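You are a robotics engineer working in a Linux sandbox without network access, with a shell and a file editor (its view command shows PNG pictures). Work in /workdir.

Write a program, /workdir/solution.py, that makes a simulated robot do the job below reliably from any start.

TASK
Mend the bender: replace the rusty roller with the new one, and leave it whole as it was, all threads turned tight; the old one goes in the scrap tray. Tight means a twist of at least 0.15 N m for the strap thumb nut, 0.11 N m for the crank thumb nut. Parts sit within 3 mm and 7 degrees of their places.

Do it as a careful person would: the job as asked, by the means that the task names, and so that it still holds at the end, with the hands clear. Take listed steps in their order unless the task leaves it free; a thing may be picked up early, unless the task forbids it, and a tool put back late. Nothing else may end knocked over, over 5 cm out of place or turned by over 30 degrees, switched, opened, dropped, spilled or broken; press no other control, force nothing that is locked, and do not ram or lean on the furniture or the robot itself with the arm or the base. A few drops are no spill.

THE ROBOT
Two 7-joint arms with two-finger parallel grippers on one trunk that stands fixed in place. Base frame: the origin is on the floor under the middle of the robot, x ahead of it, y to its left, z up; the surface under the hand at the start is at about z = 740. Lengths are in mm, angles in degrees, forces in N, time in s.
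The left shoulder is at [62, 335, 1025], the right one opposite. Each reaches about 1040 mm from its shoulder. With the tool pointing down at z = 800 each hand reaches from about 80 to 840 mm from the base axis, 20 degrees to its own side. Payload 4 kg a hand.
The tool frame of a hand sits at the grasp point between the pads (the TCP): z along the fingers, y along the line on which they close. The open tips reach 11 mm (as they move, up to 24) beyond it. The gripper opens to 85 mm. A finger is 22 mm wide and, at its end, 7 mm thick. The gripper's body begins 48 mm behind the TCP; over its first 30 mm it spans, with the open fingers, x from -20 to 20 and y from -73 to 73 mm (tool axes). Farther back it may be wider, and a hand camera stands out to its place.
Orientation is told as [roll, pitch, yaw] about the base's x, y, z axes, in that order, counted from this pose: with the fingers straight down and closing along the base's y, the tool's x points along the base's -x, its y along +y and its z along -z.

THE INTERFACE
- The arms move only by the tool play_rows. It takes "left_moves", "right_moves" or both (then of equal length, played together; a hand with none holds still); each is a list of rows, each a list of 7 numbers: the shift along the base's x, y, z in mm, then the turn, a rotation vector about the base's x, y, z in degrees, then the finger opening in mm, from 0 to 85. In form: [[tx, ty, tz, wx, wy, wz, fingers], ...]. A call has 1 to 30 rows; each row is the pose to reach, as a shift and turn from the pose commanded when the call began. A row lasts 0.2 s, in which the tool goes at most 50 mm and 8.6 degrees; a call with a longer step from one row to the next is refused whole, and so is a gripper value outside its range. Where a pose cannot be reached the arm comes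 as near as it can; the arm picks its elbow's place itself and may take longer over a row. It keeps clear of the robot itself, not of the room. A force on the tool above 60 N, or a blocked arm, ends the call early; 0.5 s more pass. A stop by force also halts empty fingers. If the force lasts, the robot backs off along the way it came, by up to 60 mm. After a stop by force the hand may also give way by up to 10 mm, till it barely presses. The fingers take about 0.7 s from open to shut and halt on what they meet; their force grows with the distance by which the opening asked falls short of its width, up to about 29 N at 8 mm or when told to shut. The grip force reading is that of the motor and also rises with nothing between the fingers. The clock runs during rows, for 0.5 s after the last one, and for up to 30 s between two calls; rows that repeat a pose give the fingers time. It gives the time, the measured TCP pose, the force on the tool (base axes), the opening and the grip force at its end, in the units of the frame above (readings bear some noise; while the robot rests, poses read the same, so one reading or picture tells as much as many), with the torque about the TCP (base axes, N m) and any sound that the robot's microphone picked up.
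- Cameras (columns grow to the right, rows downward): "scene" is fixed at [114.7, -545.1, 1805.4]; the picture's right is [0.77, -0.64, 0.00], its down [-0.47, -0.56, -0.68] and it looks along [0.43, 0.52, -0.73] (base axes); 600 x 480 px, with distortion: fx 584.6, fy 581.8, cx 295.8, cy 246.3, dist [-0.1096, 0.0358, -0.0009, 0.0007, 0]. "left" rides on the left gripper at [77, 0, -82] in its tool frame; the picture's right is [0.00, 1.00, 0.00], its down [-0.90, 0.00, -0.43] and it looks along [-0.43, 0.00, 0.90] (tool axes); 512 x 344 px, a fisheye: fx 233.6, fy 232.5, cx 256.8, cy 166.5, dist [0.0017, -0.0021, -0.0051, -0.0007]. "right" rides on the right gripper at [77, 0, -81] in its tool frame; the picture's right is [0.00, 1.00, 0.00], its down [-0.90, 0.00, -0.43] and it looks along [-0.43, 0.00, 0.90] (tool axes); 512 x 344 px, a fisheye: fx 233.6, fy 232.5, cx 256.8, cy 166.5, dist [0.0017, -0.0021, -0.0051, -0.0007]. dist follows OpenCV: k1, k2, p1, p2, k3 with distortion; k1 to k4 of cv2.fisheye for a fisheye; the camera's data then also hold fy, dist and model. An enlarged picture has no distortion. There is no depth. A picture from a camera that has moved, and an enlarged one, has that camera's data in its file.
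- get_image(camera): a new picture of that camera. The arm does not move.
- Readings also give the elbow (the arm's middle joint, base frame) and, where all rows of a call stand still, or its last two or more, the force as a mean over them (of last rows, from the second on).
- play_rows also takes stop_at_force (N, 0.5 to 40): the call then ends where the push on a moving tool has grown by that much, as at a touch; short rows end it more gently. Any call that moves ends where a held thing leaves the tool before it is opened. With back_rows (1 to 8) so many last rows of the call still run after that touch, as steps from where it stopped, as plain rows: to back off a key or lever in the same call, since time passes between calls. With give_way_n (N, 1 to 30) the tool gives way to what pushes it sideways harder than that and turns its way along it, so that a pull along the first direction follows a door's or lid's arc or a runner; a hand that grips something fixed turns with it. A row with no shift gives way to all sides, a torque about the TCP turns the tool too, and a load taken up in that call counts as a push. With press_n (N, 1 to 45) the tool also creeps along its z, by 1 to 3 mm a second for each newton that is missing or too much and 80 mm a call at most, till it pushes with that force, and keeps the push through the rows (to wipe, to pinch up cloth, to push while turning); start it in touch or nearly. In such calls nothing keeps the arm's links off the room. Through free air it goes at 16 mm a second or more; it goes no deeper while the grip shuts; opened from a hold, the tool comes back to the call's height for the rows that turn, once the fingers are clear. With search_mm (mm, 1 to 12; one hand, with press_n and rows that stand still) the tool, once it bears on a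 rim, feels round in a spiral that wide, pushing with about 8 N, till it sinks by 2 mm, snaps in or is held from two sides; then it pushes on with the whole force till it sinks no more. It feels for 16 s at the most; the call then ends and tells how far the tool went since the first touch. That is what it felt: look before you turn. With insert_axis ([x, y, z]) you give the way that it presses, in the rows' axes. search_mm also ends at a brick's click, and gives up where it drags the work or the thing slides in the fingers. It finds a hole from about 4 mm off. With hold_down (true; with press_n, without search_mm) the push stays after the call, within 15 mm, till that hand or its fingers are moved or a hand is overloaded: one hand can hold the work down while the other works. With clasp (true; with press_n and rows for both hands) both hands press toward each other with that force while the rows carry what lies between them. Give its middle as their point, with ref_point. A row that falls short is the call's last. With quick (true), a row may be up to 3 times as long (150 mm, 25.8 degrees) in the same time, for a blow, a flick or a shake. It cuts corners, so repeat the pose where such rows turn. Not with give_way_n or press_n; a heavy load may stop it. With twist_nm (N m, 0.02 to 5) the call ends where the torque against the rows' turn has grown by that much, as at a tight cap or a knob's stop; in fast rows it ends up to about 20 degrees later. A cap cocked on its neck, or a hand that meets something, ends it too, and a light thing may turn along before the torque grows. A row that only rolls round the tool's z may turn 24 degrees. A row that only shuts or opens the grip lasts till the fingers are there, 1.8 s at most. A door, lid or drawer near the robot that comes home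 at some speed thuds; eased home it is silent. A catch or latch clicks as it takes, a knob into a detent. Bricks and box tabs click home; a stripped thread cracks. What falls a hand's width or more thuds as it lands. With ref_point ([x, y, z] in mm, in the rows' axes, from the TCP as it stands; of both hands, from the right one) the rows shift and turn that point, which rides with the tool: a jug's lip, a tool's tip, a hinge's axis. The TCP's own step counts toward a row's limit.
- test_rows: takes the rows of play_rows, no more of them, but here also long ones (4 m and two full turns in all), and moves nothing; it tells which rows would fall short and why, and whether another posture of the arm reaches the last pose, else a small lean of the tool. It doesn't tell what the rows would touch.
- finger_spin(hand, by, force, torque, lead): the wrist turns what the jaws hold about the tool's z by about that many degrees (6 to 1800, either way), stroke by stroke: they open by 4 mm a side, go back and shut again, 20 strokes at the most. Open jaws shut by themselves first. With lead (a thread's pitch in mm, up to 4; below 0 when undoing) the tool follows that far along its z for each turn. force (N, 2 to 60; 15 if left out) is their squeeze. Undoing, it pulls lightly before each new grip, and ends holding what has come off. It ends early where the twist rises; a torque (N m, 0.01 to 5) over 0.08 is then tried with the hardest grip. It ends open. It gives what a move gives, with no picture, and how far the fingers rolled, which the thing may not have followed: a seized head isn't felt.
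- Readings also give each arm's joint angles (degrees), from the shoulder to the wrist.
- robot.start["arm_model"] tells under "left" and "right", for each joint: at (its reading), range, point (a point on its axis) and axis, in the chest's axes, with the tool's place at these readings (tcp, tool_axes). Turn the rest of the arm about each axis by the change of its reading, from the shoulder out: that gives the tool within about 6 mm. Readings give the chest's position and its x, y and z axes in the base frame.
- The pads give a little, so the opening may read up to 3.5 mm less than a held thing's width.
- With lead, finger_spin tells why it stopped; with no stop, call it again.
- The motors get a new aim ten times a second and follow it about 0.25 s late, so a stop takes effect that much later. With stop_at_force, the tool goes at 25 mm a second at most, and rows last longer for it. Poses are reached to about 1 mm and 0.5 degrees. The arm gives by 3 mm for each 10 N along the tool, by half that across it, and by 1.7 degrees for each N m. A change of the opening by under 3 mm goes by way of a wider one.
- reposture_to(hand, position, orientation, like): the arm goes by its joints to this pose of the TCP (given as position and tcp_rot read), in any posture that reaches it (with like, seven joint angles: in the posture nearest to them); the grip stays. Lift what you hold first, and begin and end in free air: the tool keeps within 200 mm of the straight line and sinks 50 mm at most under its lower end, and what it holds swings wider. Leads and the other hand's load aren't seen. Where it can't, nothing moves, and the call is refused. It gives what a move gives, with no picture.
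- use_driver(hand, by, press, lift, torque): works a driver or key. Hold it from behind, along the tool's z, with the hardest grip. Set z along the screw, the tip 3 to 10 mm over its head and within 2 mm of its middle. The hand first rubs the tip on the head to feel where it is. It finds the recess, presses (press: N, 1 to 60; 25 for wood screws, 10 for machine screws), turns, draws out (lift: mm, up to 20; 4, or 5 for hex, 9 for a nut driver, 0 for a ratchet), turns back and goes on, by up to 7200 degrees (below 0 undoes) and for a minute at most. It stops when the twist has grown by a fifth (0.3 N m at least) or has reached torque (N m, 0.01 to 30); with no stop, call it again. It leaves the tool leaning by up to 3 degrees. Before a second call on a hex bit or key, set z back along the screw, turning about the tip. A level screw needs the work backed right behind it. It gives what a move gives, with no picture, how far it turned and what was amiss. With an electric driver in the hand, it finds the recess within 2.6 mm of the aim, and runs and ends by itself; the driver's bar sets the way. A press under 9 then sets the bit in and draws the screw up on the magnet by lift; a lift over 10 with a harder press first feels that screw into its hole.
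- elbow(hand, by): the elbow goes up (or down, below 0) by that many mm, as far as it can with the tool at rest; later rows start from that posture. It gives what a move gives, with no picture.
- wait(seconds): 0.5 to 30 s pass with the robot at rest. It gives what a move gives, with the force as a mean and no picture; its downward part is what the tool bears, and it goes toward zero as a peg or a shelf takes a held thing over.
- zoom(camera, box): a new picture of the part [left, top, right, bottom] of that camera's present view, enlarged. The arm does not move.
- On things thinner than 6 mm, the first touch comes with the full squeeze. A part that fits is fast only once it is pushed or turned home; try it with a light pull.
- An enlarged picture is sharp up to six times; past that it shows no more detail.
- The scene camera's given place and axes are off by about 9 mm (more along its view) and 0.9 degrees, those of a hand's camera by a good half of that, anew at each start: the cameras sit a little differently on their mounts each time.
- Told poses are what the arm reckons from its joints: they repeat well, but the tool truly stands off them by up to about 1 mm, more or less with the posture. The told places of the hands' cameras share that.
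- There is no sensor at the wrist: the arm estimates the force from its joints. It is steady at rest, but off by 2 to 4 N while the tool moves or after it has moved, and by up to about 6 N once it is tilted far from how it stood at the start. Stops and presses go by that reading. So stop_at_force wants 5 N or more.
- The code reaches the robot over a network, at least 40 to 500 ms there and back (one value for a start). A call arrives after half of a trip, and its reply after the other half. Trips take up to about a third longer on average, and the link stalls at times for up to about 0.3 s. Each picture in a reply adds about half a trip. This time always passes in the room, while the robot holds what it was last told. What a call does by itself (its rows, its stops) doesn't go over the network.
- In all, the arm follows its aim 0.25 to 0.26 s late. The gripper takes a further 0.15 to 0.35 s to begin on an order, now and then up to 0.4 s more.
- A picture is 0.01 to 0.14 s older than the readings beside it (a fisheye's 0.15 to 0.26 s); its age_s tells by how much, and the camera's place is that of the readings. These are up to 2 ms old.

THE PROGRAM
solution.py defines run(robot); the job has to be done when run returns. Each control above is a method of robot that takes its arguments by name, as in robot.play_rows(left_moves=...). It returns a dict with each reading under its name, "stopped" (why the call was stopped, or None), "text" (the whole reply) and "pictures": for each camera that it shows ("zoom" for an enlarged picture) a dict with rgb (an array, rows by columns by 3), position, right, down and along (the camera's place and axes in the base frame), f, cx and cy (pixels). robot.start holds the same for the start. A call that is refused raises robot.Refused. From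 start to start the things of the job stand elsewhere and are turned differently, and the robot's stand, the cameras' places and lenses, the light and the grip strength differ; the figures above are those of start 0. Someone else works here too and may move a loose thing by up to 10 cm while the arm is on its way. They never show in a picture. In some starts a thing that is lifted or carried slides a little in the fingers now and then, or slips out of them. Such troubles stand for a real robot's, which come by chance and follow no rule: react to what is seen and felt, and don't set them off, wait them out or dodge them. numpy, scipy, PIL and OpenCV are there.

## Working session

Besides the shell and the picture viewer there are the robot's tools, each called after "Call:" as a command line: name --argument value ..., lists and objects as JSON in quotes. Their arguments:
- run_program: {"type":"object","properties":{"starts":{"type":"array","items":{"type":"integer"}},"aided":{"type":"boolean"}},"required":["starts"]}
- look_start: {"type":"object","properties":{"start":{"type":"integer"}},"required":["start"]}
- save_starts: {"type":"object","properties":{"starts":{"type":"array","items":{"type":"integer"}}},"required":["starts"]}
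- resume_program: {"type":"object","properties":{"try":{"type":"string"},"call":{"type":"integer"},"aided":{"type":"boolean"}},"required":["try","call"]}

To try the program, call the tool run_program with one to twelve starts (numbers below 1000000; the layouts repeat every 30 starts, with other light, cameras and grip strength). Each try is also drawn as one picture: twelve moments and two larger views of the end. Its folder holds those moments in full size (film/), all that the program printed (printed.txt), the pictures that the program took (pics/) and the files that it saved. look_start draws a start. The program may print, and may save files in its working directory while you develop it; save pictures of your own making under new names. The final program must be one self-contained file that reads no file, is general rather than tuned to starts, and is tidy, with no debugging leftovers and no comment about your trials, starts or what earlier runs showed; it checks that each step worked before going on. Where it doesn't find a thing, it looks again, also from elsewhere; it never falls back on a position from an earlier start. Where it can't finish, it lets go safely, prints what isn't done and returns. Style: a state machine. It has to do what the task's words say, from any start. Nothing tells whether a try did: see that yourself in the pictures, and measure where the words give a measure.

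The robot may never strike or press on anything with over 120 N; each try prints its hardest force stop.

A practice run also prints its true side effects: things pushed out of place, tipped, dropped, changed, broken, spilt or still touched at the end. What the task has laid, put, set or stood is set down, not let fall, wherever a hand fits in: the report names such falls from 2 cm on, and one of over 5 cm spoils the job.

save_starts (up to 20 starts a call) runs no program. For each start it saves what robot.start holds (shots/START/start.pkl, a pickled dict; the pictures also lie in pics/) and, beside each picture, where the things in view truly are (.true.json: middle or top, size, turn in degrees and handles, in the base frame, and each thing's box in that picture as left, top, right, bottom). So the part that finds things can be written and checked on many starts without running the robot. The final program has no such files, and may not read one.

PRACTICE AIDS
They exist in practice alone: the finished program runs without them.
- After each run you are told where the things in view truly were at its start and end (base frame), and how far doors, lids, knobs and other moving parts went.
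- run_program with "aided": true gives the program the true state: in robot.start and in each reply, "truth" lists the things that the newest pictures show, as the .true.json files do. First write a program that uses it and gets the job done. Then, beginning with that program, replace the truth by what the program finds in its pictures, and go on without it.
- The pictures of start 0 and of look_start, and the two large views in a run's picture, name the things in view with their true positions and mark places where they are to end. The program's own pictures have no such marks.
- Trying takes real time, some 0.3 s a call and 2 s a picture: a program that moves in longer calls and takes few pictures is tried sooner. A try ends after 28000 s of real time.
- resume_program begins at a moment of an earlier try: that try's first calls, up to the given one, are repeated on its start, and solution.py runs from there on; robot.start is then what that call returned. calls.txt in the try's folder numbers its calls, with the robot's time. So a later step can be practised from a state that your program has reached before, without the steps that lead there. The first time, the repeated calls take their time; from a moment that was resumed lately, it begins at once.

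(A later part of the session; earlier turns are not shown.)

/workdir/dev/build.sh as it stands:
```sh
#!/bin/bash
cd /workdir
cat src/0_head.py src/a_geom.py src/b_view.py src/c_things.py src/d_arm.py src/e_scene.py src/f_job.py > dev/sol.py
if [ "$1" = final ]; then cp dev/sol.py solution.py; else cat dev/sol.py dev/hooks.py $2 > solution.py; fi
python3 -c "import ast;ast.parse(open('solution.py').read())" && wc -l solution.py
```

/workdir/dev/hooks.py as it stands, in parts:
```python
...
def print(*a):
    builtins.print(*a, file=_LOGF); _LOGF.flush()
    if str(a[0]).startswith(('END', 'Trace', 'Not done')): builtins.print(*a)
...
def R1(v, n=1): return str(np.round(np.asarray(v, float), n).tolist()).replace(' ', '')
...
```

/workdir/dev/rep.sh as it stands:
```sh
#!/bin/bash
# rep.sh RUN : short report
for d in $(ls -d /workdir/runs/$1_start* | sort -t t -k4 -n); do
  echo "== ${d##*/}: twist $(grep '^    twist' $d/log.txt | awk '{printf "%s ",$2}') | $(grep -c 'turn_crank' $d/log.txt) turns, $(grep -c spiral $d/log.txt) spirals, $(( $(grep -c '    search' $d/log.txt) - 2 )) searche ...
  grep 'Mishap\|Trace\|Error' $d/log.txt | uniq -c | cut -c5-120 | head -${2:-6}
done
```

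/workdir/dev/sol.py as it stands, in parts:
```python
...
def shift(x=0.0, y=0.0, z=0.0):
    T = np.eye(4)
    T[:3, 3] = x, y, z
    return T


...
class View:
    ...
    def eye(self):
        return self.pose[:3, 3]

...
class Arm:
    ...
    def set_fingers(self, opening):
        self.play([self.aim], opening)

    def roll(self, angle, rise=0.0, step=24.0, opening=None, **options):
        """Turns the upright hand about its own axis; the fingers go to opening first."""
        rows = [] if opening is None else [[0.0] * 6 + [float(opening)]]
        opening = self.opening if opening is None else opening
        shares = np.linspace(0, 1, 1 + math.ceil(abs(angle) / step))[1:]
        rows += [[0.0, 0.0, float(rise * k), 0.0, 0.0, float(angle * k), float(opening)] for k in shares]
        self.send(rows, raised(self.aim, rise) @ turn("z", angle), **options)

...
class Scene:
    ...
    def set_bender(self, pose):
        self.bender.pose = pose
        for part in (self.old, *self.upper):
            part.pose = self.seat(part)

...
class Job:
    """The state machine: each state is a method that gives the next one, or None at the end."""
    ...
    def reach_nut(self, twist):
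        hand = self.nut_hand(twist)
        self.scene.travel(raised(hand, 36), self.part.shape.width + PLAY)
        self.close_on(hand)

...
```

Call:
run_program --starts '[30,31,32,33,34,35,36,37,38,39,40,41]'

```text
start 30: the program ran to its end; ended at 1268 s after 550 calls; force stops 0; side effects: none; picture: runs/022_start30/film.png
truly, at the start (base frame, mm): guide roller middle [563.0, 190.0, 780.0], turned -90.0 degrees; guide roller middle [563.0, 130.0, 780.0], turned -90.0 degrees; new roller middle [698.0, 292.0, 766.0], turned 3.0 degrees; top strap middle [596.0, 160.0, 798.0], turned -90.0 degrees; bender crank middle [566.0, 160.0, 843.0], turned 180.0 degrees; strap thumb nut middle [596.0, 218.0, 809.0], turned -90.0 degrees; strap thumb nut middle [596.0, 102.0, 809.0], turned -90.0 degrees; crank thumb nut middle [596.0, 160.0, 846.0], turned -90.0 degrees; rusty roller middle [596.0, 160.0, 798.0], turned -90.0 degrees; tray top [610.0, -60.0, 744.0], turned -123.0 degrees; scrap tray middle [610.0, -60.0, 755.0], turned -123.0 degrees
truly, at the end (base frame, mm): guide roller middle [563.0, 190.0, 780.0], turned -90.0 degrees; guide roller middle [563.0, 130.0, 780.0], turned -90.0 degrees; new roller middle [596.0, 160.0, 798.0], turned -76.0 degrees; top strap middle [596.0, 159.0, 798.0], turned -90.0 degrees; bender crank middle [567.0, 160.0, 844.0], turned -180.0 degrees; strap thumb nut middle [596.0, 218.0, 809.0], turned -27.0 degrees; strap thumb nut middle [596.0, 102.0, 809.0], turned -157.0 degrees; crank thumb nut middle [596.0, 160.0, 846.0], turned -14.0 degrees; rusty roller middle [610.0, -62.0, 770.0], turned -104.0 degrees; tray top [610.0, -60.0, 744.0], turned -123.0 degrees; leaflet middle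 [860.0, 287.0, 873.0], turned -95.0 degrees; scrap tray middle [610.0, -60.0, 755.0], turned -123.0 degrees
END t 1267.5 calls 550 mishaps 1 elbow (450.0, 'c380') cpu 59

start 31: the program ran to its end; ended at 1125 s after 489 calls; force stops 0; side effects: none; picture: runs/022_start31/film.png
truly, at the start (base frame, mm): guide roller middle [514.0, 140.0, 780.0], turned -90.0 degrees; guide roller middle [514.0, 80.0, 780.0], turned -90.0 degrees; new roller middle [417.0, 27.0, 766.0], turned 1.0 degrees; top strap middle [546.0, 110.0, 798.0], turned -90.0 degrees; bender crank middle [516.0, 110.0, 843.0], turned 180.0 degrees; strap thumb nut middle [546.0, 168.0, 809.0], turned -90.0 degrees; strap thumb nut middle [546.0, 52.0, 809.0], turned -90.0 degrees; crank thumb nut middle [546.0, 110.0, 846.0], turned -90.0 degrees; rusty roller middle [546.0, 110.0, 798.0], turned -90.0 degrees; tray top [598.0, -91.0, 744.0], turned -71.0 degrees; scrap tray middle [598.0, -91.0, 755.0], turned -71.0 degrees; ukulele neck block middle [688.0, -290.0, 766.0], turned -90.0 degrees; bridge plate middle [768.0, -290.0, 751.0], turned -90.0 degrees; bridge plate rest middle [768.0, -290.0, 744.0], turned -90.0 degrees; ukulele end block middle [848.0, -290.0, 769.0], turned -90.0 degrees
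truly, at the end (base frame, mm): guide roller middle [514.0, 140.0, 780.0], turned -90.0 degrees; guide roller middle [514.0, 80.0, 780.0], turned -90.0 degrees; new roller middle [546.0, 110.0, 798.0], turned -3.0 degrees; top strap middle [546.0, 110.0, 798.0], turned -90.0 degrees; bender crank middle [517.0, 109.0, 844.0], turned -178.0 degrees; strap thumb nut middle [546.0, 168.0, 809.0], turned -19.0 degrees; strap thumb nut middle [546.0, 52.0, 809.0], turned -108.0 degrees; crank thumb nut middle [546.0, 110.0, 846.0], turned 9.0 degrees; rusty roller middle [598.0, -92.0, 770.0], turned -107.0 degrees; tray top [598.0, -91.0, 744.0], turned -71.0 degrees; scrap tray middle [598.0, -91.0, 755.0], turned -71.0 degrees; leaflet middle [859.0, 183.0, 873.0], turned -84.0 degrees
END t 1125.0 calls 489 mishaps 0 elbow (432.1, 'c357') cpu 44

start 32: the program ran to its end; ended at 1251 s after 509 calls; force stops 0; side effects: none; picture: runs/022_start32/film.png
truly, at the start (base frame, mm): guide roller middle [564.0, 140.0, 780.0], turned -90.0 degrees; guide roller middle [564.0, 80.0, 780.0], turned -90.0 degrees; new roller middle [721.0, 333.0, 766.0], turned -163.0 degrees; top strap middle [596.0, 110.0, 798.0], turned -90.0 degrees; bender crank middle [566.0, 110.0, 843.0], turned 180.0 degrees; strap thumb nut middle [596.0, 168.0, 809.0], turned -90.0 degrees; strap thumb nut middle [596.0, 52.0, 809.0], turned -90.0 degrees; crank thumb nut middle [596.0, 110.0, 846.0], turned -90.0 degrees; rusty roller middle [596.0, 110.0, 798.0], turned -90.0 degrees; tray top [633.0, -142.0, 744.0], turned -79.0 degrees; scrap tray middle [633.0, -142.0, 755.0], turned -79.0 degrees
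truly, at the end (base frame, mm): guide roller middle [564.0, 140.0, 780.0], turned -90.0 degrees; guide roller middle [564.0, 80.0, 780.0], turned -90.0 degrees; new roller middle [596.0, 110.0, 798.0], turned 114.0 degrees; top strap middle [596.0, 109.0, 798.0], turned -90.0 degrees; bender crank middle [566.0, 110.0, 844.0], turned -180.0 degrees; strap thumb nut middle [596.0, 168.0, 809.0], turned -61.0 degrees; strap thumb nut middle [596.0, 52.0, 809.0], turned -62.0 degrees; crank thumb nut middle [596.0, 110.0, 846.0], turned -16.0 degrees; rusty roller middle [634.0, -143.0, 770.0], turned -107.0 degrees; tray top [634.0, -142.0, 744.0], turned -79.0 degrees; leaflet middle [891.0, 80.0, 873.0], turned -86.0 degrees; scrap tray middle [634.0, -142.0, 755.0], turned -79.0 degrees
END t 1249.9 calls 509 mishaps 1 elbow (411.1, 'c101') cpu 58

start 33: the program ran to its end; ended at 1070 s after 487 calls; force stops 0; side effects: none; picture: runs/022_start33/film.png
truly, at the start (base frame, mm): guide roller middle [513.0, 190.0, 780.0], turned -90.0 degrees; guide roller middle [513.0, 130.0, 780.0], turned -90.0 degrees; new roller middle [407.0, 132.0, 766.0], turned 27.0 degrees; top strap middle [546.0, 160.0, 798.0], turned -90.0 degrees; bender crank middle [516.0, 160.0, 843.0], turned 180.0 degrees; strap thumb nut middle [546.0, 218.0, 809.0], turned -90.0 degrees; strap thumb nut middle [546.0, 102.0, 809.0], turned -90.0 degrees; crank thumb nut middle [546.0, 160.0, 846.0], turned -90.0 degrees; rusty roller middle [546.0, 160.0, 798.0], turned -90.0 degrees; tray top [643.0, -79.0, 744.0], turned -93.0 degrees
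truly, at the end (base frame, mm): guide roller middle [513.0, 190.0, 780.0], turned -90.0 degrees; guide roller middle [513.0, 130.0, 780.0], turned -90.0 degrees; new roller middle [546.0, 160.0, 798.0], turned 38.0 degrees; top strap middle [546.0, 160.0, 798.0], turned -90.0 degrees; bender crank middle [517.0, 159.0, 844.0], turned -178.0 degrees; strap thumb nut middle [546.0, 218.0, 809.0], turned -49.0 degrees; strap thumb nut middle [546.0, 102.0, 809.0], turned -36.0 degrees; crank thumb nut middle [546.0, 160.0, 846.0], turned -9.0 degrees; rusty roller middle [644.0, -80.0, 770.0], turned -134.0 degrees; tray top [643.0, -79.0, 744.0], turned -93.0 degrees; scrap tray middle [643.0, -79.0, 755.0], turned -93.0 degrees; leaflet middle [876.0, 234.0, 873.0], turned -73.0 degrees
END t 1069.3 calls 487 mishaps 0 elbow (467.0, 'c109') cpu 44

start 34: the program ran to its end; ended at 1306 s after 512 calls; force stops 0; side effects: none; picture: runs/022_start34/film.png
truly, at the start (base frame, mm): guide roller middle [514.0, 190.0, 780.0], turned -90.0 degrees; guide roller middle [514.0, 130.0, 780.0], turned -90.0 degrees; new roller middle [621.0, 337.0, 766.0], turned -89.0 degrees; top strap middle [546.0, 160.0, 798.0], turned -90.0 degrees; bender crank middle [516.0, 160.0, 843.0], turned 180.0 degrees; strap thumb nut middle [546.0, 218.0, 809.0], turned -90.0 degrees; strap thumb nut middle [546.0, 102.0, 809.0], turned -90.0 degrees; crank thumb nut middle [546.0, 160.0, 846.0], turned -90.0 degrees; rusty roller middle [546.0, 160.0, 798.0], turned -90.0 degrees; tray top [606.0, -75.0, 744.0], turned -74.0 degrees; scrap tray middle [606.0, -75.0, 755.0], turned -74.0 degrees
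truly, at the end (base frame, mm): guide roller middle [514.0, 190.0, 780.0], turned -90.0 degrees; guide roller middle [514.0, 130.0, 780.0], turned -90.0 degrees; new roller middle [546.0, 160.0, 798.0], turned -170.0 degrees; top strap middle [546.0, 160.0, 798.0], turned -90.0 degrees; bender crank middle [516.0, 160.0, 844.0], turned -180.0 degrees; strap thumb nut middle [546.0, 218.0, 809.0], turned -76.0 degrees; strap thumb nut middle [546.0, 102.0, 809.0], turned -80.0 degrees; crank thumb nut middle [546.0, 160.0, 846.0], turned -29.0 degrees; rusty roller middle [606.0, -76.0, 770.0], turned -110.0 degrees; tray top [606.0, -75.0, 744.0], turned -74.0 degrees; leaflet middle [848.0, 141.0, 873.0], turned -92.0 degrees; scrap tray middle [606.0, -75.0, 755.0], turned -74.0 degrees
END t 1305.5 calls 512 mishaps 0 elbow (467.1, 'c113') cpu 45

start 35: the program ran to its end; ended at 1299 s after 511 calls; force stops 0; side effects: none; picture: runs/022_start35/film.png
truly, at the start (base frame, mm): guide roller middle [464.0, 140.0, 780.0], turned -90.0 degrees; guide roller middle [464.0, 80.0, 780.0], turned -90.0 degrees; new roller middle [570.0, 209.0, 766.0], turned -7.0 degrees; top strap middle [496.0, 110.0, 798.0], turned -90.0 degrees; bender crank middle [466.0, 110.0, 843.0], turned 180.0 degrees; strap thumb nut middle [496.0, 168.0, 809.0], turned -90.0 degrees; strap thumb nut middle [496.0, 52.0, 809.0], turned -90.0 degrees; crank thumb nut middle [496.0, 110.0, 846.0], turned -90.0 degrees; rusty roller middle [496.0, 110.0, 798.0], turned -90.0 degrees; tray top [623.0, -56.0, 744.0], turned -115.0 degrees
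truly, at the end (base frame, mm): guide roller middle [464.0, 140.0, 780.0], turned -90.0 degrees; guide roller middle [464.0, 80.0, 780.0], turned -90.0 degrees; new roller middle [496.0, 110.0, 798.0], turned -79.0 degrees; top strap middle [496.0, 111.0, 798.0], turned -90.0 degrees; bender crank middle [466.0, 110.0, 844.0], turned 179.0 degrees; strap thumb nut middle [496.0, 168.0, 809.0], turned -57.0 degrees; strap thumb nut middle [496.0, 52.0, 809.0], turned -54.0 degrees; crank thumb nut middle [496.0, 110.0, 846.0], turned -10.0 degrees; rusty roller middle [624.0, -58.0, 770.0], turned -134.0 degrees; tray top [623.0, -56.0, 744.0], turned -115.0 degrees; scrap tray middle [623.0, -56.0, 755.0], turned -115.0 degrees; ukulele neck block middle [638.0, -290.0, 766.0], turned -90.0 degrees
END t 1297.9 calls 511 mishaps 0 elbow (438.1, 'c374') cpu 51

start 36: the program ran to its end; ended at 1117 s after 514 calls; force stops 0; side effects: none; picture: runs/022_start36/film.png
truly, at the start (base frame, mm): guide roller middle [563.0, 140.0, 780.0], turned -90.0 degrees; guide roller middle [563.0, 80.0, 780.0], turned -90.0 degrees; new roller middle [642.0, 265.0, 766.0], turned 95.0 degrees; top strap middle [596.0, 110.0, 798.0], turned -90.0 degrees; bender crank middle [566.0, 110.0, 843.0], turned 180.0 degrees; strap thumb nut middle [596.0, 168.0, 809.0], turned -90.0 degrees; strap thumb nut middle [596.0, 52.0, 809.0], turned -90.0 degrees; crank thumb nut middle [596.0, 110.0, 846.0], turned -90.0 degrees; rusty roller middle [596.0, 110.0, 798.0], turned -90.0 degrees; tray top [654.0, -130.0, 744.0], turned -107.0 degrees; scrap tray middle [654.0, -130.0, 755.0], turned -107.0 degrees; leaflet middle [841.0, 228.0, 873.0],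 turned -101.0 degrees
truly, at the end (base frame, mm): guide roller middle [563.0, 140.0, 780.0], turned -90.0 degrees; guide roller middle [563.0, 80.0, 780.0], turned -90.0 degrees; new roller middle [596.0, 110.0, 798.0], turned 73.0 degrees; top strap middle [596.0, 109.0, 798.0], turned -90.0 degrees; bender crank middle [566.0, 109.0, 844.0], turned -179.0 degrees; strap thumb nut middle [596.0, 168.0, 809.0], turned -35.0 degrees; strap thumb nut middle [596.0, 52.0, 809.0], turned -83.0 degrees; crank thumb nut middle [596.0, 110.0, 846.0], turned -110.0 degrees; rusty roller middle [654.0, -130.0, 770.0], turned -105.0 degrees; tray top [654.0, -130.0, 744.0], turned -107.0 degrees; leaflet middle [841.0, 228.0, 873.0], turned -101.0 degrees; scrap tray middle [654.0, -130.0, 755.0], turned -107.0 degrees
END t 1116.9 calls 514 mishaps 2 elbow (426.0, 'c2') cpu 69

start 37: the program ran to its end; ended at 1067 s after 487 calls; force stops 0; side effects: none; picture: runs/022_start37/film.png
truly, at the start (base frame, mm): guide roller middle [564.0, 190.0, 780.0], turned -90.0 degrees; guide roller middle [564.0, 130.0, 780.0], turned -90.0 degrees; new roller middle [618.0, 424.0, 766.0], turned 56.0 degrees; top strap middle [596.0, 160.0, 798.0], turned -90.0 degrees; bender crank middle [566.0, 160.0, 843.0], turned 180.0 degrees; strap thumb nut middle [596.0, 218.0, 809.0], turned -90.0 degrees; strap thumb nut middle [596.0, 102.0, 809.0], turned -90.0 degrees; crank thumb nut middle [596.0, 160.0, 846.0], turned -90.0 degrees; rusty roller middle [596.0, 160.0, 798.0], turned -90.0 degrees; tray top [680.0, -84.0, 744.0], turned -80.0 degrees
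truly, at the end (base frame, mm): guide roller middle [564.0, 190.0, 780.0], turned -90.0 degrees; guide roller middle [564.0, 130.0, 780.0], turned -90.0 degrees; new roller middle [596.0, 160.0, 798.0], turned 23.0 degrees; top strap middle [596.0, 160.0, 798.0], turned -90.0 degrees; bender crank middle [566.0, 160.0, 843.0], turned 180.0 degrees; strap thumb nut middle [596.0, 218.0, 809.0], turned -41.0 degrees; strap thumb nut middle [596.0, 102.0, 809.0], turned -58.0 degrees; crank thumb nut middle [596.0, 160.0, 846.0], turned -10.0 degrees; rusty roller middle [679.0, -84.0, 770.0], turned -101.0 degrees; tray top [680.0, -84.0, 744.0], turned -80.0 degrees; scrap tray middle [680.0, -84.0, 755.0], turned -80.0 degrees
END t 1067.0 calls 487 mishaps 0 elbow (457.0, 'c358') cpu 43

start 38: the program ran to its end; ended at 1184 s after 494 calls; force stops 0; side effects: none; picture: runs/022_start38/film.png
truly, at the start (base frame, mm): guide roller middle [614.0, 240.0, 780.0], turned -90.0 degrees; guide roller middle [614.0, 180.0, 780.0], turned -90.0 degrees; new roller middle [593.0, 495.0, 766.0], turned -70.0 degrees; top strap middle [646.0, 210.0, 798.0], turned -90.0 degrees; bender crank middle [616.0, 210.0, 843.0], turned 180.0 degrees; strap thumb nut middle [646.0, 268.0, 809.0], turned -90.0 degrees; strap thumb nut middle [646.0, 152.0, 809.0], turned -90.0 degrees; crank thumb nut middle [646.0, 210.0, 846.0], turned -90.0 degrees; rusty roller middle [646.0, 210.0, 798.0], turned -90.0 degrees; tray top [691.0, 28.0, 744.0], turned -53.0 degrees
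truly, at the end (base frame, mm): guide roller middle [614.0, 240.0, 780.0], turned -90.0 degrees; guide roller middle [614.0, 180.0, 780.0], turned -90.0 degrees; new roller middle [646.0, 210.0, 798.0], turned -113.0 degrees; top strap middle [646.0, 210.0, 798.0], turned -90.0 degrees; bender crank middle [616.0, 210.0, 844.0], turned 180.0 degrees; strap thumb nut middle [646.0, 268.0, 809.0], turned -58.0 degrees; strap thumb nut middle [646.0, 152.0, 809.0], turned -48.0 degrees; crank thumb nut middle [646.0, 210.0, 846.0], turned -35.0 degrees; rusty roller middle [691.0, 27.0, 770.0], turned -94.0 degrees; tray top [691.0, 28.0, 744.0], turned -53.0 degrees; scrap tray middle [691.0, 28.0, 755.0], turned -53.0 degrees; leaflet middle [962.0, 162.0, 873.0], turned -82.0 degrees
END t 1183.3 calls 494 mishaps 0 elbow (461.0, 'c102') cpu 46

start 39: the program ran to its end; ended at 1067 s after 498 calls; force stops 0; side effects: none; picture: runs/022_start39/film.png
truly, at the start (base frame, mm): guide roller middle [414.0, 190.0, 780.0], turned -90.0 degrees; guide roller middle [414.0, 130.0, 780.0], turned -90.0 degrees; new roller middle [302.0, 299.0, 766.0], turned 144.0 degrees; top strap middle [446.0, 160.0, 798.0], turned -90.0 degrees; bender crank middle [416.0, 160.0, 843.0], turned 180.0 degrees; strap thumb nut middle [446.0, 218.0, 809.0], turned -90.0 degrees; strap thumb nut middle [446.0, 102.0, 809.0], turned -90.0 degrees; crank thumb nut middle [446.0, 160.0, 846.0], turned -90.0 degrees; rusty roller middle [446.0, 160.0, 798.0], turned -90.0 degrees; tray top [480.0, -50.0, 744.0], turned -83.0 degrees; scrap tray middle [480.0, -50.0, 755.0], turned -83.0 degrees; ukulele neck block middle [588.0, -240.0, 766.0], turned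 -90.0 degrees; leaflet middle [719.0, 269.0, 873.0], turned -94.0 degrees; bridge plate middle [668.0, -240.0, 751.0], turned -90.0 degrees; bridge plate rest middle [668.0, -240.0, 744.0], turned -90.0 degrees; ukulele end block middle [748.0, -240.0, 769.0], turned -90.0 degrees
truly, at the end (base frame, mm): guide roller middle [414.0, 190.0, 780.0], turned -90.0 degrees; guide roller middle [414.0, 130.0, 780.0], turned -90.0 degrees; new roller middle [446.0, 160.0, 798.0], turned -46.0 degrees; top strap middle [445.0, 160.0, 798.0], turned -90.0 degrees; bender crank middle [417.0, 159.0, 844.0], turned -179.0 degrees; strap thumb nut middle [446.0, 218.0, 809.0], turned -118.0 degrees; strap thumb nut middle [446.0, 102.0, 809.0], turned -22.0 degrees; crank thumb nut middle [446.0, 160.0, 846.0], turned -21.0 degrees; rusty roller middle [480.0, -50.0, 770.0], turned -109.0 degrees; tray top [480.0, -50.0, 744.0], turned -83.0 degrees; leaflet middle [719.0, 269.0, 873.0], turned -94.0 degrees; scrap tray middle [480.0, -50.0, 755.0], turned -83.0 degrees; ukulele neck block middle [588.0, -240.0, 766.0], turned -90.0 degrees
END t 1066.5 calls 498 mishaps 0 elbow (482.8, 'c369') cpu 45

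start 40: the program ran to its end; ended at 1044 s after 486 calls; force stops 0; side effects: none; picture: runs/022_start40/film.png
truly, at the start (base frame, mm): guide roller middle [463.0, 240.0, 780.0], turned -90.0 degrees; guide roller middle [463.0, 180.0, 780.0], turned -90.0 degrees; new roller middle [378.0, 136.0, 766.0], turned -51.0 degrees; top strap middle [496.0, 210.0, 798.0], turned -90.0 degrees; bender crank middle [466.0, 210.0, 843.0], turned 180.0 degrees; strap thumb nut middle [496.0, 268.0, 809.0], turned -90.0 degrees; strap thumb nut middle [496.0, 152.0, 809.0], turned -90.0 degrees; crank thumb nut middle [496.0, 210.0, 846.0], turned -90.0 degrees; rusty roller middle [496.0, 210.0, 798.0], turned -90.0 degrees; tray top [551.0, -20.0, 744.0], turned -98.0 degrees; leaflet middle [698.0, 310.0, 873.0], turned -88.0 degrees; scrap tray middle [551.0, -20.0, 755.0], turned -98.0 degrees
truly, at the end (base frame, mm): guide roller middle [463.0, 240.0, 780.0], turned -90.0 degrees; guide roller middle [463.0, 180.0, 780.0], turned -90.0 degrees; new roller middle [496.0, 210.0, 798.0], turned -52.0 degrees; top strap middle [496.0, 210.0, 798.0], turned -89.0 degrees; bender crank middle [467.0, 209.0, 844.0], turned -179.0 degrees; strap thumb nut middle [496.0, 268.0, 809.0], turned -37.0 degrees; strap thumb nut middle [496.0, 152.0, 809.0], turned -44.0 degrees; crank thumb nut middle [496.0, 210.0, 846.0], turned -13.0 degrees; rusty roller middle [551.0, -20.0, 770.0], turned -110.0 degrees; tray top [551.0, -20.0, 744.0], turned -98.0 degrees; leaflet middle [698.0, 310.0, 873.0], turned -88.0 degrees; scrap tray middle [551.0, -20.0, 755.0], turned -98.0 degrees
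END t 1043.8 calls 486 mishaps 0 elbow (511.1, 'c361') cpu 45

start 41: the program ran to its end; ended at 1103 s after 493 calls; force stops 0; side effects: none; picture: runs/022_start41/film.png
truly, at the start (base frame, mm): guide roller middle [613.0, 140.0, 780.0], turned -90.0 degrees; guide roller middle [613.0, 80.0, 780.0], turned -90.0 degrees; new roller middle [797.0, 87.0, 766.0], turned -113.0 degrees; top strap middle [646.0, 110.0, 798.0], turned -90.0 degrees; bender crank middle [616.0, 110.0, 843.0], turned 180.0 degrees; strap thumb nut middle [646.0, 168.0, 809.0], turned -90.0 degrees; strap thumb nut middle [646.0, 52.0, 809.0], turned -90.0 degrees; crank thumb nut middle [646.0, 110.0, 846.0], turned -90.0 degrees; rusty roller middle [646.0, 110.0, 798.0], turned -90.0 degrees; tray top [725.0, -78.0, 744.0], turned -88.0 degrees; scrap tray middle [725.0, -78.0, 755.0], turned -88.0 degrees
truly, at the end (base frame, mm): guide roller middle [613.0, 140.0, 780.0], turned -90.0 degrees; guide roller middle [613.0, 80.0, 780.0], turned -90.0 degrees; new roller middle [646.0, 111.0, 798.0], turned 92.0 degrees; top strap middle [646.0, 111.0, 798.0], turned -90.0 degrees; bender crank middle [616.0, 110.0, 844.0], turned 180.0 degrees; strap thumb nut middle [646.0, 168.0, 809.0], turned -38.0 degrees; strap thumb nut middle [646.0, 52.0, 809.0], turned -25.0 degrees; crank thumb nut middle [646.0, 110.0, 846.0], turned -6.0 degrees; rusty roller middle [712.0, -71.0, 770.0], turned -98.0 degrees; tray top [725.0, -78.0, 744.0], turned -88.0 degrees; scrap tray middle [725.0, -78.0, 755.0], turned -88.0 degrees
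END t 1103.1 calls 493 mishaps 0 elbow (387.0, 'c116') cpu 44
```

```bash
cd /workdir; cp -r src dev/src_v3; dev/rep.sh 022; for s in 30 32 36; do echo "== $s"; grep -B5 -A14 Mishap runs/022_start$s/log.txt | cut -c1-170; done; grep -h '  ! ' runs/022_start*/log.txt | cut -c1-150
```

```text
== 022_start30: twist 0.46 0.45 0.49 0.60  | 1 turns, 0 spirals, 1 searches, slid 
  1 Mishap: the fingers missed the right strap thumb nut.
== 022_start31: twist 0.44 0.48 0.48  | 0 turns, 0 spirals, 0 searches, slid 
== 022_start32: twist 0.61 0.47 0.41  | 0 turns, 0 spirals, 1 searches, slid 
  1 Mishap: the crank thumb nut is not where it was.
== 022_start33: twist 0.40 0.50 0.60  | 0 turns, 0 spirals, 0 searches, slid 
== 022_start34: twist 0.20 0.44 0.48 0.38  | 0 turns, 0 spirals, 0 searches, slid 
== 022_start35: twist 0.52 0.41 0.62  | 0 turns, 0 spirals, 0 searches, slid 
== 022_start36: twist 0.42 0.49 0.39  | 0 turns, 0 spirals, 2 searches, slid 2.0/-2° 
  1 Mishap: the crank thumb nut slipped out of the fingers.
  1 Mishap: the top strap is not where it was.
== 022_start37: twist 0.52 0.43 0.39  | 0 turns, 0 spirals, 0 searches, slid 
== 022_start38: twist 0.42 0.59 0.73  | 0 turns, 0 spirals, 0 searches, slid 
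== 022_start39: twist 0.35 0.35 0.51  | 0 turns, 0 spirals, 0 searches, slid 
== 022_start40: twist 0.51 0.47 0.48  | 0 turns, 0 spirals, 0 searches, slid 
== 022_start41: twist 0.36 0.44 0.35  | 0 turns, 0 spirals, 0 searches, slid 
== 30
    see#36 top strap met 0.98 at [596.4,159.4,794.0] yaw 90.2 tilt 0 
621s c254 survey top strap
626s c258 take right strap thumb nut
    see#38 right strap thumb nut met 0.99 at [475.1,279.8,740.0] yaw 172.5 tilt 0 
    see#39 right strap thumb nut met 0.95 at [475.1,280.0,740.0] yaw 172.5 tilt 0 
Mishap: the fingers missed the right strap thumb nut.
638s c267 get_clear right strap thumb nut
646s c270 survey right strap thumb nut
    search right strap thumb nut
    make#40 x1 right strap thumb nut met 0.70 at [532.7,309.8,759.3] tilt 135 
    make#42 x2 right strap thumb nut met 0.96 at [538.7,310.0,740.0] tilt 0 
660s c278 take right strap thumb nut
    see#43 right strap thumb nut met 0.97 at [538.5,310.3,740.0] yaw 0.0 tilt 0 
    see#44 right strap thumb nut met 0.95 at [538.7,309.9,740.0] yaw 0.0 tilt 0 
683s c287 lift right strap thumb nut
685s c288 put_on right strap thumb nut
    hand#45 right strap thumb nut ok True slid [0.4,0.0,0.0,0.0,0.0,0.0] yaw -24 
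    push True off [0.3,0.2,-0.7] F [2.1, 0.7, 3.4]
696s c295 start_thread right strap thumb nut
    pull False rise/F 0.0 -8.0
== 32
    see#52 crank met 0.60 at [596.7,111.0,824.8] yaw -174.3 tilt 0 
1015s c413 survey crank
1020s c417 take crank thumb nut
    see#54 crank thumb nut met 0.94 at [521.7,-54.6,740.0] yaw 139.7 tilt 0 
    see#55 crank thumb nut met 0.04 at [515.1,-54.9,740.0] yaw 139.7 tilt 0 
Mishap: the crank thumb nut is not where it was.
1026s c421 get_clear crank thumb nut
1034s c424 survey crank thumb nut
    search crank thumb nut
    make#56 x1 crank thumb nut met 0.98 at [427.9,-52.4,740.0] tilt 0 
    make#58 x2 crank thumb nut met 0.97 at [426.5,-52.5,740.0] tilt 0 
1050s c432 take crank thumb nut
    see#59 crank thumb nut met 0.95 at [426.5,-52.3,740.0] yaw 0.0 tilt 0 
    see#60 crank thumb nut met 0.97 at [426.5,-52.3,740.0] yaw 0.0 tilt 0 
1074s c441 lift crank thumb nut
1076s c442 put_on crank thumb nut
    hand#61 crank thumb nut ok True slid [0.1,-0.0,0.0,0.0,-0.0,0.0] yaw -23 
    push True off [0.3,-0.1,0.3] F [-1.5, 0.6, 1.6]
1090s c450 start_thread crank thumb nut
    pull False rise/F 0.0 -4.5
== 36
69s c37 unscrew crank thumb nut
    pull True rise/F 4.6 -0.7
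179s c63 lift crank thumb nut
179s c64 park crank thumb nut
      ! 68 play_rows stopped in row 2 (left hand): the held thing left the tool; the commanded pose is now the measured one at [567.4, 273.4, 782.9]
Mishap: the crank thumb nut slipped out of the fingers.
189s c68 get_clear crank thumb nut
198s c72 survey crank thumb nut
    search crank thumb nut
    make#12 x1 crank thumb nut met 0.97 at [572.9,264.5,740.0] tilt 0 
    make#14 x2 crank thumb nut met 0.91 at [571.4,264.3,740.0] tilt 0 
214s c80 take crank
    see#15 crank met 0.88 at [596.0,110.4,824.0] yaw -177.2 tilt 0 
    see#16 crank met 0.87 at [595.6,110.6,824.0] yaw -177.3 tilt 0 
234s c89 lift crank
236s c90 park crank
245s c95 survey crank
250s c99 unscrew left strap thumb nut
    pull True rise/F 5.9 -0.6
339s c124 lift left strap thumb nut
--
    see#33 new roller met 0.96 at [596.0,110.2,772.9] yaw 0.1 tilt 0 
562s c238 survey new roller
566s c242 take top strap
    see#35 top strap met 1.00 at [462.5,140.1,740.0] yaw 89.8 tilt 0 
    see#36 top strap met 0.52 at [469.1,146.3,740.0] yaw 89.4 tilt 0 
Mishap: the top strap is not where it was.
573s c246 get_clear top strap
580s c249 survey top strap
    search top strap
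    make#37 x1 top strap met 0.99 at [479.8,224.1,740.0] tilt 0 
    make#39 x2 top strap met 0.87 at [478.1,224.5,740.0] tilt 0 
596s c257 take top strap
    see#40 top strap met 1.00 at [478.4,224.3,740.0] yaw 90.9 tilt 0 
    see#41 top strap met 0.89 at [478.2,224.4,740.0] yaw 90.7 tilt 0 
616s c266 lift top strap
618s c267 put_on top strap
    hand#42 top strap ok True slid [-0.0,0.1,0.0,0.0,-0.0,0.0] yaw -90 
    push True off [0.1,-0.2,-0.1] F [0.8, -1.4, 1.5]
629s c275 check_seat top strap
    see#43 top strap met 0.99 at [596.0,109.0,793.7] yaw 90.4 tilt 0 
      ! 68 play_rows stopped in row 2 (left hand): the held thing left the tool; the commanded pose is now the measured one at [567.4, 273.4, 782.9]
```

View /workdir/runs/022_start36/film.png

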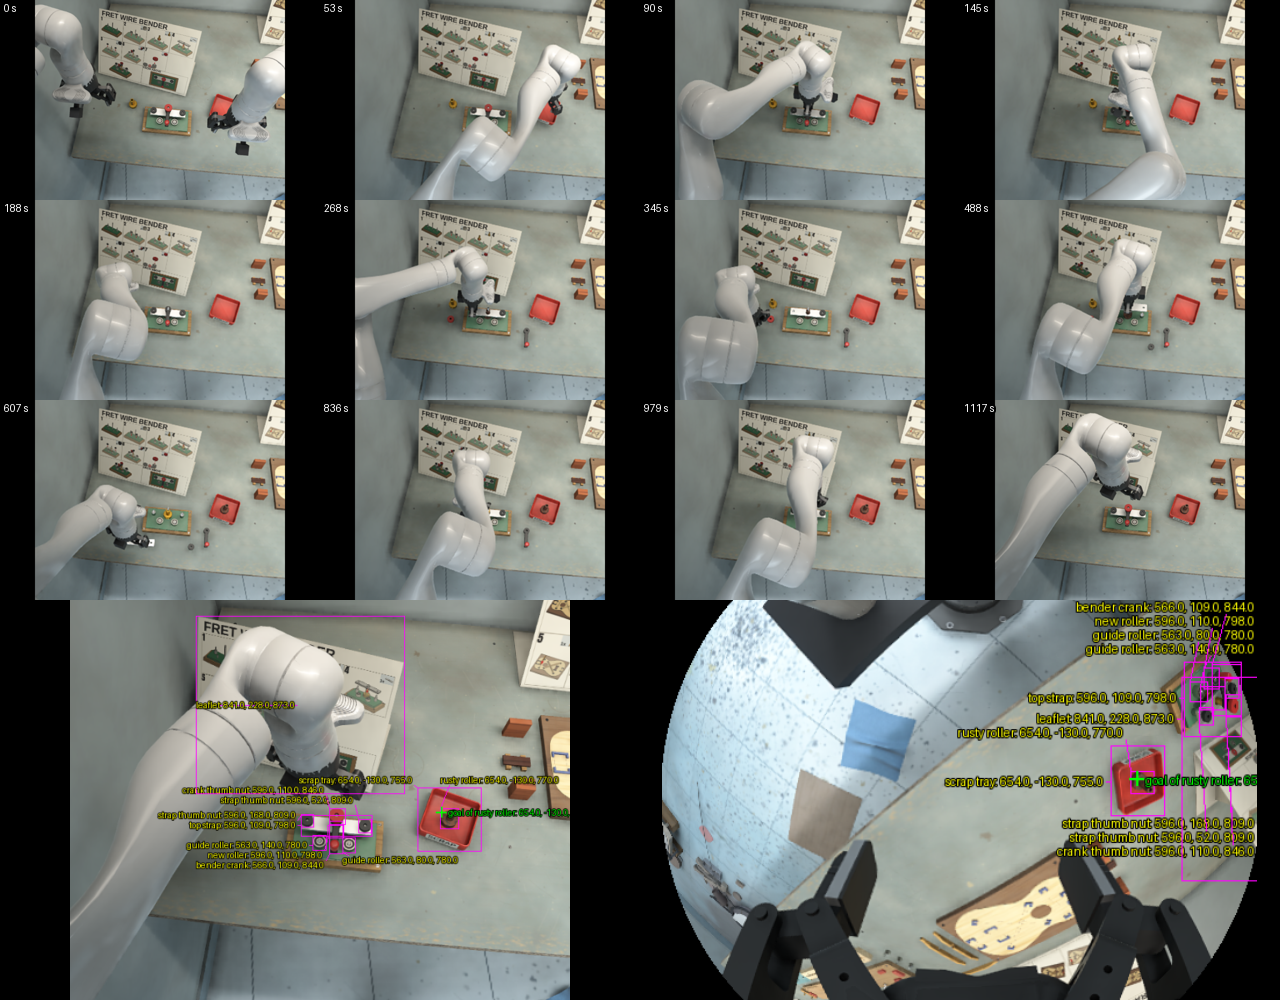

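```bash
cd /workdir && ls dev; for r in 009* 010* 011* 015* 017* 019*; do for d in runs/$r; do echo "== $d"; head -c 700 $d/printed.txt; done; done; cat runs/019_start1/solution.py; tail -3 runs/022_start39/calls.txt
```

```text
a.png
b.png
build.sh
cal1.pkl
cal4.pkl
cal5.pkl
cal9.pkl
dropposes.pkl
drops.py
ed.py
hooks.py
lg.py
lib0.py
lib1.py
m0.png
m12.png
m18.png
m24.png
m6.png
mech.py
mont.py
o1
o2
ortho.py
ov.py
rep.sh
show.py
sol.py
src_v1
src_v2
src_v3
t1.py
t10.py
t11.py
t12.py
t13.py
t14.py
t15.py
t2.py
t3.py
t4.py
t5.py
t6.py
t7.py
t8.py
t9.py
tab.py
vt.py
x1.py
x2.py
x3.py
x4.py
== runs/009_start1
 11.4 [546.3, 109.7, 950.1] [-0.1, 0.0, 155.1] F [-0.7, -0.7, -0.2] T [0.1, -0.16, -0.16] w 85.1 0.1 j7 0.7 el [280, 235, 1371] 
[24.5, 34.7, 0.4, 75.9, -0.1, 69.4, 0.7]
 13.0 [546.0, 110.6, 899.7] [0.2, -0.1, 155.1] F [0.0, -0.6, -1.2] T [-0.04, -0.1, -0.07] w 42.6 0.0 j7 1.0 el [296, 230, 1358] 
 15.1 [545.6, 110.9, 899.6] [-0.1, 0.0, 45.0] F [0.9, -1.0, -0.3] T [0.04, 0.08, -0.02] w 42.6 0.1 j7 68.0 el [426, 401, 1221] 
[-9.4, 63.1, -80.9, 79.4, 61.9, 86.8, 68.0]
 16.1 [545.6, 110.6, 865.6] [0.0, 0.0, 45.1] F [0.1, -0.9, 0.0] T [0.04, -0.04, -0.07] w 42.6 0.0 j7 66.7 el [433, 402, 1207] 
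shut 17.6 [545.9, 110.1, 865.7] [-0.1, 0.0, 45.1] F [0.64, -1.25, 0.11] T [0.04, -0.1, -0.07] w 30.0 4== runs/009_start9
 10.4 [446.2, 159.7, 950.6] [-0.1, -0.1, 155.6] F [-0.4, -0.2, 0.3] T [0.06, 0.0, 0.04] w 85.3 0.1 j7 -7.4 el [216, 309, 1415] 
[9.6, 22.4, -19.4, 98.6, 8.4, 60.5, -7.4]
 11.9 [445.9, 160.7, 899.5] [-0.1, 0.2, 155.6] F [0.5, 0.3, 0.2] T [0.02, 0.1, 0.1] w 42.3 0.0 j7 -9.1 el [242, 302, 1403] 
 13.9 [446.3, 160.4, 899.8] [-0.2, 0.3, 45.2] F [-0.4, -0.8, 0.3] T [0.14, -0.08, 0.06] w 42.3 0.1 j7 62.0 el [360, 453, 1292] 
[-20.4, 51.5, -79.2, 102.5, 53.0, 73.5, 62.0]
 14.9 [445.4, 159.9, 864.1] [0.0, 0.3, 45.5] F [0.6, -1.0, -0.3] T [0.14, 0.06, 0.22] w 42.3 0.1 j7 59.3 el [373, 449, 1277] 
shut 16.3 [445.7, 159.8, 864.4] [-0.1, 0.2, 45.5] F [0.72, -0.98, -0.44] T [-0.03, -0.05, 0.22] w 29.9 42.== runs/010_start1
 118.7 [545.9, 110.0, 884.8] [0.0, 0.3, -55.1] F [-1.2, -0.7, 0.4] T [-0.17, -0.14, -0.04] w 29.3 44.3 j7 -110.1 el [248, 34, 1257] 
touch 120.7 [545.8, 110.2, 873.9] [0.0, 0.3, -55.1] F [-0.7, 0.2, 1.4] T [-0.05, -0.13, 0.12] w 29.3 43.4 j7 -109.2 el [249, 29, 1250] ["stopped in row 7 (left hand): the force on the tool changed by as much as was asked; the commanded pose now lies on the row's line, as far along as the tool got"]
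     bender crank [516.0, 109.0, 843.0] -177.0 3 [820.0, 865.0]
     crank thumb nut [546.0, 110.0, 853.0] 91.0 0 [846.0, 861.0]
turn 125.1 [545.9, 109.8, 873.0] [0.0, 0.1, 45.1] F [-1.5, -1.5, 2.3] T [0.37, 0.09, -0.05] w 29.3 44.0 j7 73.9 el [402, 378, 1264] 
     == runs/011_start1
touch 120.7 [545.8, 110.2, 873.9] [0.0, 0.3, -55.1] F [-0.7, 0.2, 1.4] T [-0.05, -0.13, 0.12] w 29.3 43.4 j7 -109.2 el [249, 29, 1250] ["stopped in row 7 (left hand): the force on the tool changed by as much as was asked; the commanded pose now lies on the row's line, as far along as the tool got"]
0 [545.7, 109.9, 873.0] [-2.0, -1.0, 2.3] -0.17 
1 [546.0, 110.1, 871.5] [-1.3, -1.4, -0.6] 0.02 
2 [545.9, 110.1, 870.0] [-2.3, -2.0, 1.0] -0.13 
3 [546.3, 110.5, 869.6] [-1.1, 0.2, -0.4] -0.08 
4 [546.1, 110.5, 868.5] [-1.3, -2.4, -0.2] -0.05 
5 [545.8, 110.1, 867.6] [-0.8, -1.1, 0.4] -0.09 
6 [546.1, 110.4, 867.1] [-1.5, -0.9, -1.6] -0.08 [('bender cr', -177.0, 3, 820.0), ('crank thu', 72.0, 0,== runs/015_start24
start [644.1, 267.7, 828.7] [-0.1, 0.2, -6.5] 33.3 [36.0, 65.9, 72.2, 73.3, -61.6, 81.6, -142.2] [0.5, 0.4, -0.07]
shut 24.5 42.3 [0.7, 0.25, -0.15] [3.0, -3.5, -0.9]
steps [(-0.11, 24.1), (-0.2, 23.5), (0.23, 23.1), (0.39, 23.1), (0.59, 23.5), (0.54, 24.1), (0.35, 24.5), (0.47, 24.5), (0.42, 24.8), (0.22, 24.8), (0.26, 24.8), (0.19, 24.8), (0.14, 24.8), (0.14, 24.8), (0.21, 24.5), (-0.02, 24.5), (0.05, 24.1), (-0.05, 23.5), (0.23, 23.1), (0.42, 23.1), (0.53, 23.5), (0.52, 24.1), (0.35, 24.5), (0.37, 24.5)]
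open [0.12, 0.36, -0.1] [1.9, -0.5, -0.6]
tw 0.15 True -0.5 -0.17 -0.09
tw 0.2 True -0.5 -0.3 0.02
tw 0.25 True -1.1 -0.21 -0.14
tw 0.3 True -0.9 -0.13 -0.08
tw 0.4 True -1.0 -0.15 -0.01
== runs/017_start7
start [597.2, 159.2, 867.0] [-0.1, 0.0, 92.0] 38.0 [-10.0, 58.4, -61.7, 74.5, 50.8, 75.5, 36.8] [1.2, -0.3, -1.2]
[597.3 158.9 866.7] [1.6, -0.6, -1.2]
6 1 aim 6 [-0.2,0.2,-0.7] [0.8, -2.1, 0.8]
0 1 aim 6 [-0.2,0.1,-0.9] [0.3, -1.8, 0.9]
0 3 aim 6 [-0.1,0.1,-0.8] [-1.0, -1.6, 0.4]
-6 1 aim 0 [0.2,-0.1,-0.1] [0.5, -1.6, -0.7]
0 3 aim 0 [0.2,0.1,0.2] [0.3, -1.7, -1.0]
6 3 aim 6 [-0.3,0.1,-0.5] [0.1, -1.3, -0.9]
6 1 aim 12 [-0.2,0.2,0.0] [0.6, -2.6, 0.0]
6 1 aim 18 [-0.2,0.0,0.2] [1.4, -1.1, -0.3]
6 1 aim 24 [-0.5,0.5,-0.8] [-0.1, -1.2, -0.6]
-6 1 aim 18 [-0.1,0.1,0.1] [0.0, -1.3, -0.2]
-6 1 aim 12 [0.0,-0.2,-0.3] [-0.8, -1.5, -0.6]
-6 1 aim 6 [0.2,0.0,-0.6] [-0.6, -2.0, -0.1]
-6 1 aim 0 [0.3,0== runs/019_start1
t: 446.8
left_position: [545.7, 109.6, 819.3]
left_tcp_rot: [0.5, 0.2, -90.4]
left_ft_force: [-0.5, -1.5, 0.2]
left_mean force: [-0.52, -1.44, 0.44]
left_torque: [0.37, -0.11, -0.02]
left_grip_width: 30.0
left_grip_force: 43.7
left_joint angles: [30.7, 43.6, 10.6, 86.6, -9.0, 50.2, -106.9]
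left_elbow: [313.0, 186.0, 1328.9]
right_position: [349.9, -340.0, 1100.1]
right_tcp_rot: [0.0, 0.1, -40.2]
right_ft_force: [0.0, -1.0, -1.4]
right_mean force: [-0.01, -1.24, -1.38]
right_torque: [0.02, 0.01, 0.05]
right_grip_width: 85.1
right_grip_force: 0.0
right_joint angles: [-8.3, -2.9, -5.6, 99.3, -0.4, 83.6, 142.5]
right_elbow: [38.1, -332.0, 1445.1]
left joints allow a turn about the tool's z of: [import numpy as np
def run(robot):
    s=robot.start
    print(s['text'][:900])
    rows=[[0,0,5.0*k,0,0,0,0] for k in range(1,3)]
    for i in range(6):
        o=robot.play_rows(left_moves=rows, stop_at_force=14)
        t=robot.get_image(camera='left')
        print(o['left_position'],o['left_grip_width'],o['left_grip_force'],o['left_ft_force'],o['stopped'],[(x['centre'],x['tilt']) for x in t['truth'] if x['name']=='top strap'])
496 1065.7 s reposture_to
497 1066.5 s play_rows
498 1066.6 s get_image
```

```bash
cd /workdir && grep 'bender \[\|unscrew crank' runs/022_start39/log.txt; cat > dev/x5.py <<'EOF'
def make_job(robot):
    st = dict(robot.start); st['pictures'] = robot.r.get_image(camera='left')['pictures']
    st['arm_model'] = {'left': {'point': [None, [62, 335, 0]]}}; st['chest position'] = np.array([0, 0, 1025.]); st['chest axes'] = np.eye(3)
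    robot.start = st; job = Job(robot); job.scene.set_bender(shift(446, 160, 740))
    def probe():
        for nut in (job.scene.upper[4], job.scene.upper[2], job.scene.upper[1]):
            job.part = nut; job.reach_nut(40); job.arm.set_fingers(nut.shape.width + 10)
            def tq(): return np.mean([robot.r.wait(seconds=0.5)['left_torque'][2] for _ in range(4)])
            base = tq(); job.arm.set_fingers(0); out = [tq() - base]
            for _ in range(16):
                job.arm.roll(2); out.append(tq() - base)
            builtins.print(nut.name, R1(out, 2)); job.arm.set_fingers(nut.shape.width + 13)
    return job, probe
EOF
dev/build.sh dev dev/x5.py
```

```text
    bender [445.3,159.9,740.0] 0.11 mount [-75.5,5.1,83.5] 
67s c35 unscrew crank thumb nut
1691 solution.py
```

Call:
resume_program --try "022_start39" --call 497

```text
start 39: the program ran to its end; ended at 1524 s after 338 calls; force stops 0; side effects: none; picture: runs/023_start39/film.png
truly, at the start (base frame, mm): guide roller middle [414.0, 190.0, 780.0], turned -90.0 degrees; guide roller middle [414.0, 130.0, 780.0], turned -90.0 degrees; new roller middle [302.0, 299.0, 766.0], turned 144.0 degrees; top strap middle [446.0, 160.0, 798.0], turned -90.0 degrees; bender crank middle [416.0, 160.0, 843.0], turned 180.0 degrees; strap thumb nut middle [446.0, 218.0, 809.0], turned -90.0 degrees; strap thumb nut middle [446.0, 102.0, 809.0], turned -90.0 degrees; crank thumb nut middle [446.0, 160.0, 846.0], turned -90.0 degrees; rusty roller middle [446.0, 160.0, 798.0], turned -90.0 degrees; tray top [480.0, -50.0, 744.0], turned -83.0 degrees; scrap tray middle [480.0, -50.0, 755.0], turned -83.0 degrees; ukulele neck block middle [588.0, -240.0, 766.0], turned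 -90.0 degrees; leaflet middle [719.0, 269.0, 873.0], turned -94.0 degrees; bridge plate middle [668.0, -240.0, 751.0], turned -90.0 degrees; bridge plate rest middle [668.0, -240.0, 744.0], turned -90.0 degrees; ukulele end block middle [748.0, -240.0, 769.0], turned -90.0 degrees
truly, at the end (base frame, mm): guide roller middle [414.0, 190.0, 780.0], turned -90.0 degrees; guide roller middle [414.0, 130.0, 780.0], turned -90.0 degrees; new roller middle [446.0, 160.0, 798.0], turned -46.0 degrees; top strap middle [445.0, 160.0, 798.0], turned -90.0 degrees; bender crank middle [416.0, 158.0, 843.0], turned -177.0 degrees; strap thumb nut middle [446.0, 218.0, 809.0], turned -103.0 degrees; strap thumb nut middle [446.0, 102.0, 809.0], turned -22.0 degrees; crank thumb nut middle [446.0, 160.0, 846.0], turned 5.0 degrees; rusty roller middle [480.0, -50.0, 770.0], turned -109.0 degrees; tray top [480.0, -50.0, 744.0], turned -83.0 degrees; scrap tray middle [480.0, -50.0, 755.0], turned -83.0 degrees; leaflet middle [719.0, 269.0, 873.0], turned -94.0 degrees; ukulele neck block middle [588.0, -240.0, 766.0], turned -90.0 degrees
crank thumb nut [-0.02,-0.26,-0.36,-0.36,-0.22,-0.19,-0.16,-0.24,-0.25,-0.2,-0.15,-0.24,-0.22,-0.3,-0.22,-0.2,-0.14]
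left strap thumb nut [-0.19,-0.12,-0.16,-0.24,-0.15,-0.03,-0.08,-0.13,-0.27,-0.23,-0.19,-0.31,-0.31,-0.26,-0.19,-0.22,-0.16]
Not done: rusty roller, new roller, top strap, right strap thumb nut, left strap thumb nut, crank, crank thumb nut.
END t 1524.3 calls 193 mishaps 4 elbow (371.1, 'c140') cpu 51
```

Call:
resume_program --try "022_start39" --call 3

```text
start 39: the program ran to its end; ended at 325 s after 294 calls; force stops 0; side effects: none; picture: runs/024_start39/film.png
truly, at the start (base frame, mm): guide roller middle [414.0, 190.0, 780.0], turned -90.0 degrees; guide roller middle [414.0, 130.0, 780.0], turned -90.0 degrees; new roller middle [302.0, 299.0, 766.0], turned 144.0 degrees; top strap middle [446.0, 160.0, 798.0], turned -90.0 degrees; bender crank middle [416.0, 160.0, 843.0], turned 180.0 degrees; strap thumb nut middle [446.0, 218.0, 809.0], turned -90.0 degrees; strap thumb nut middle [446.0, 102.0, 809.0], turned -90.0 degrees; crank thumb nut middle [446.0, 160.0, 846.0], turned -90.0 degrees; rusty roller middle [446.0, 160.0, 798.0], turned -90.0 degrees; tray top [480.0, -50.0, 744.0], turned -83.0 degrees; scrap tray middle [480.0, -50.0, 755.0], turned -83.0 degrees; ukulele neck block middle [588.0, -240.0, 766.0], turned -90.0 degrees; leaflet middle [719.0, 269.0, 873.0], turned -94.0 degrees; bridge plate middle [668.0, -240.0, 751.0], turned -90.0 degrees; bridge plate rest middle [668.0, -240.0, 744.0], turned -90.0 degrees; ukulele end block middle [748.0, -240.0, 769.0], turned -90.0 degrees
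truly, at the end (base frame, mm): guide roller middle [414.0, 190.0, 780.0], turned -90.0 degrees; guide roller middle [414.0, 130.0, 780.0], turned -90.0 degrees; new roller middle [302.0, 299.0, 766.0], turned 144.0 degrees; top strap middle [446.0, 160.0, 798.0], turned -90.0 degrees; bender crank middle [416.0, 159.0, 843.0], turned -178.0 degrees; strap thumb nut middle [446.0, 218.0, 810.0], turned -57.0 degrees; strap thumb nut middle [446.0, 102.0, 810.0], turned -61.0 degrees; crank thumb nut middle [446.0, 160.0, 846.0], turned -64.0 degrees; rusty roller middle [446.0, 160.0, 798.0], turned -90.0 degrees; tray top [480.0, -50.0, 744.0], turned -83.0 degrees; scrap tray middle [480.0, -50.0, 755.0], turned -83.0 degrees; leaflet middle [719.0, 269.0, 873.0], turned -94.0 degrees; ukulele neck block middle [588.0, -240.0, 766.0], turned -90.0 degrees; bridge plate middle [668.0, -240.0, 751.0], turned -90.0 degrees; bridge plate rest middle [668.0, -240.0, 744.0], turned -90.0 degrees
crank thumb nut [0.04,0.15,0.14,-0.03,-0.08,-0.32,-0.09,-0.11,-0.21,-0.23,-0.14,-0.19,-0.22,-0.09,-0.18,-0.18,-0.18]
left strap thumb nut [0.05,-0.06,0.01,0.07,0.09,0.0,0.01,-0.03,0.03,-0.04,0.02,-0.09,-0.1,-0.03,-0.07,-0.14,-0.04]
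right strap thumb nut [0.0,0.01,-0.04,-0.06,-0.06,-0.02,-0.07,-0.07,-0.01,0.0,-0.05,-0.08,-0.15,0.02,0.01,-0.01,-0.02]
END t 324.5 calls 77 mishaps 0 elbow (308.0, 'c27') cpu 1
```

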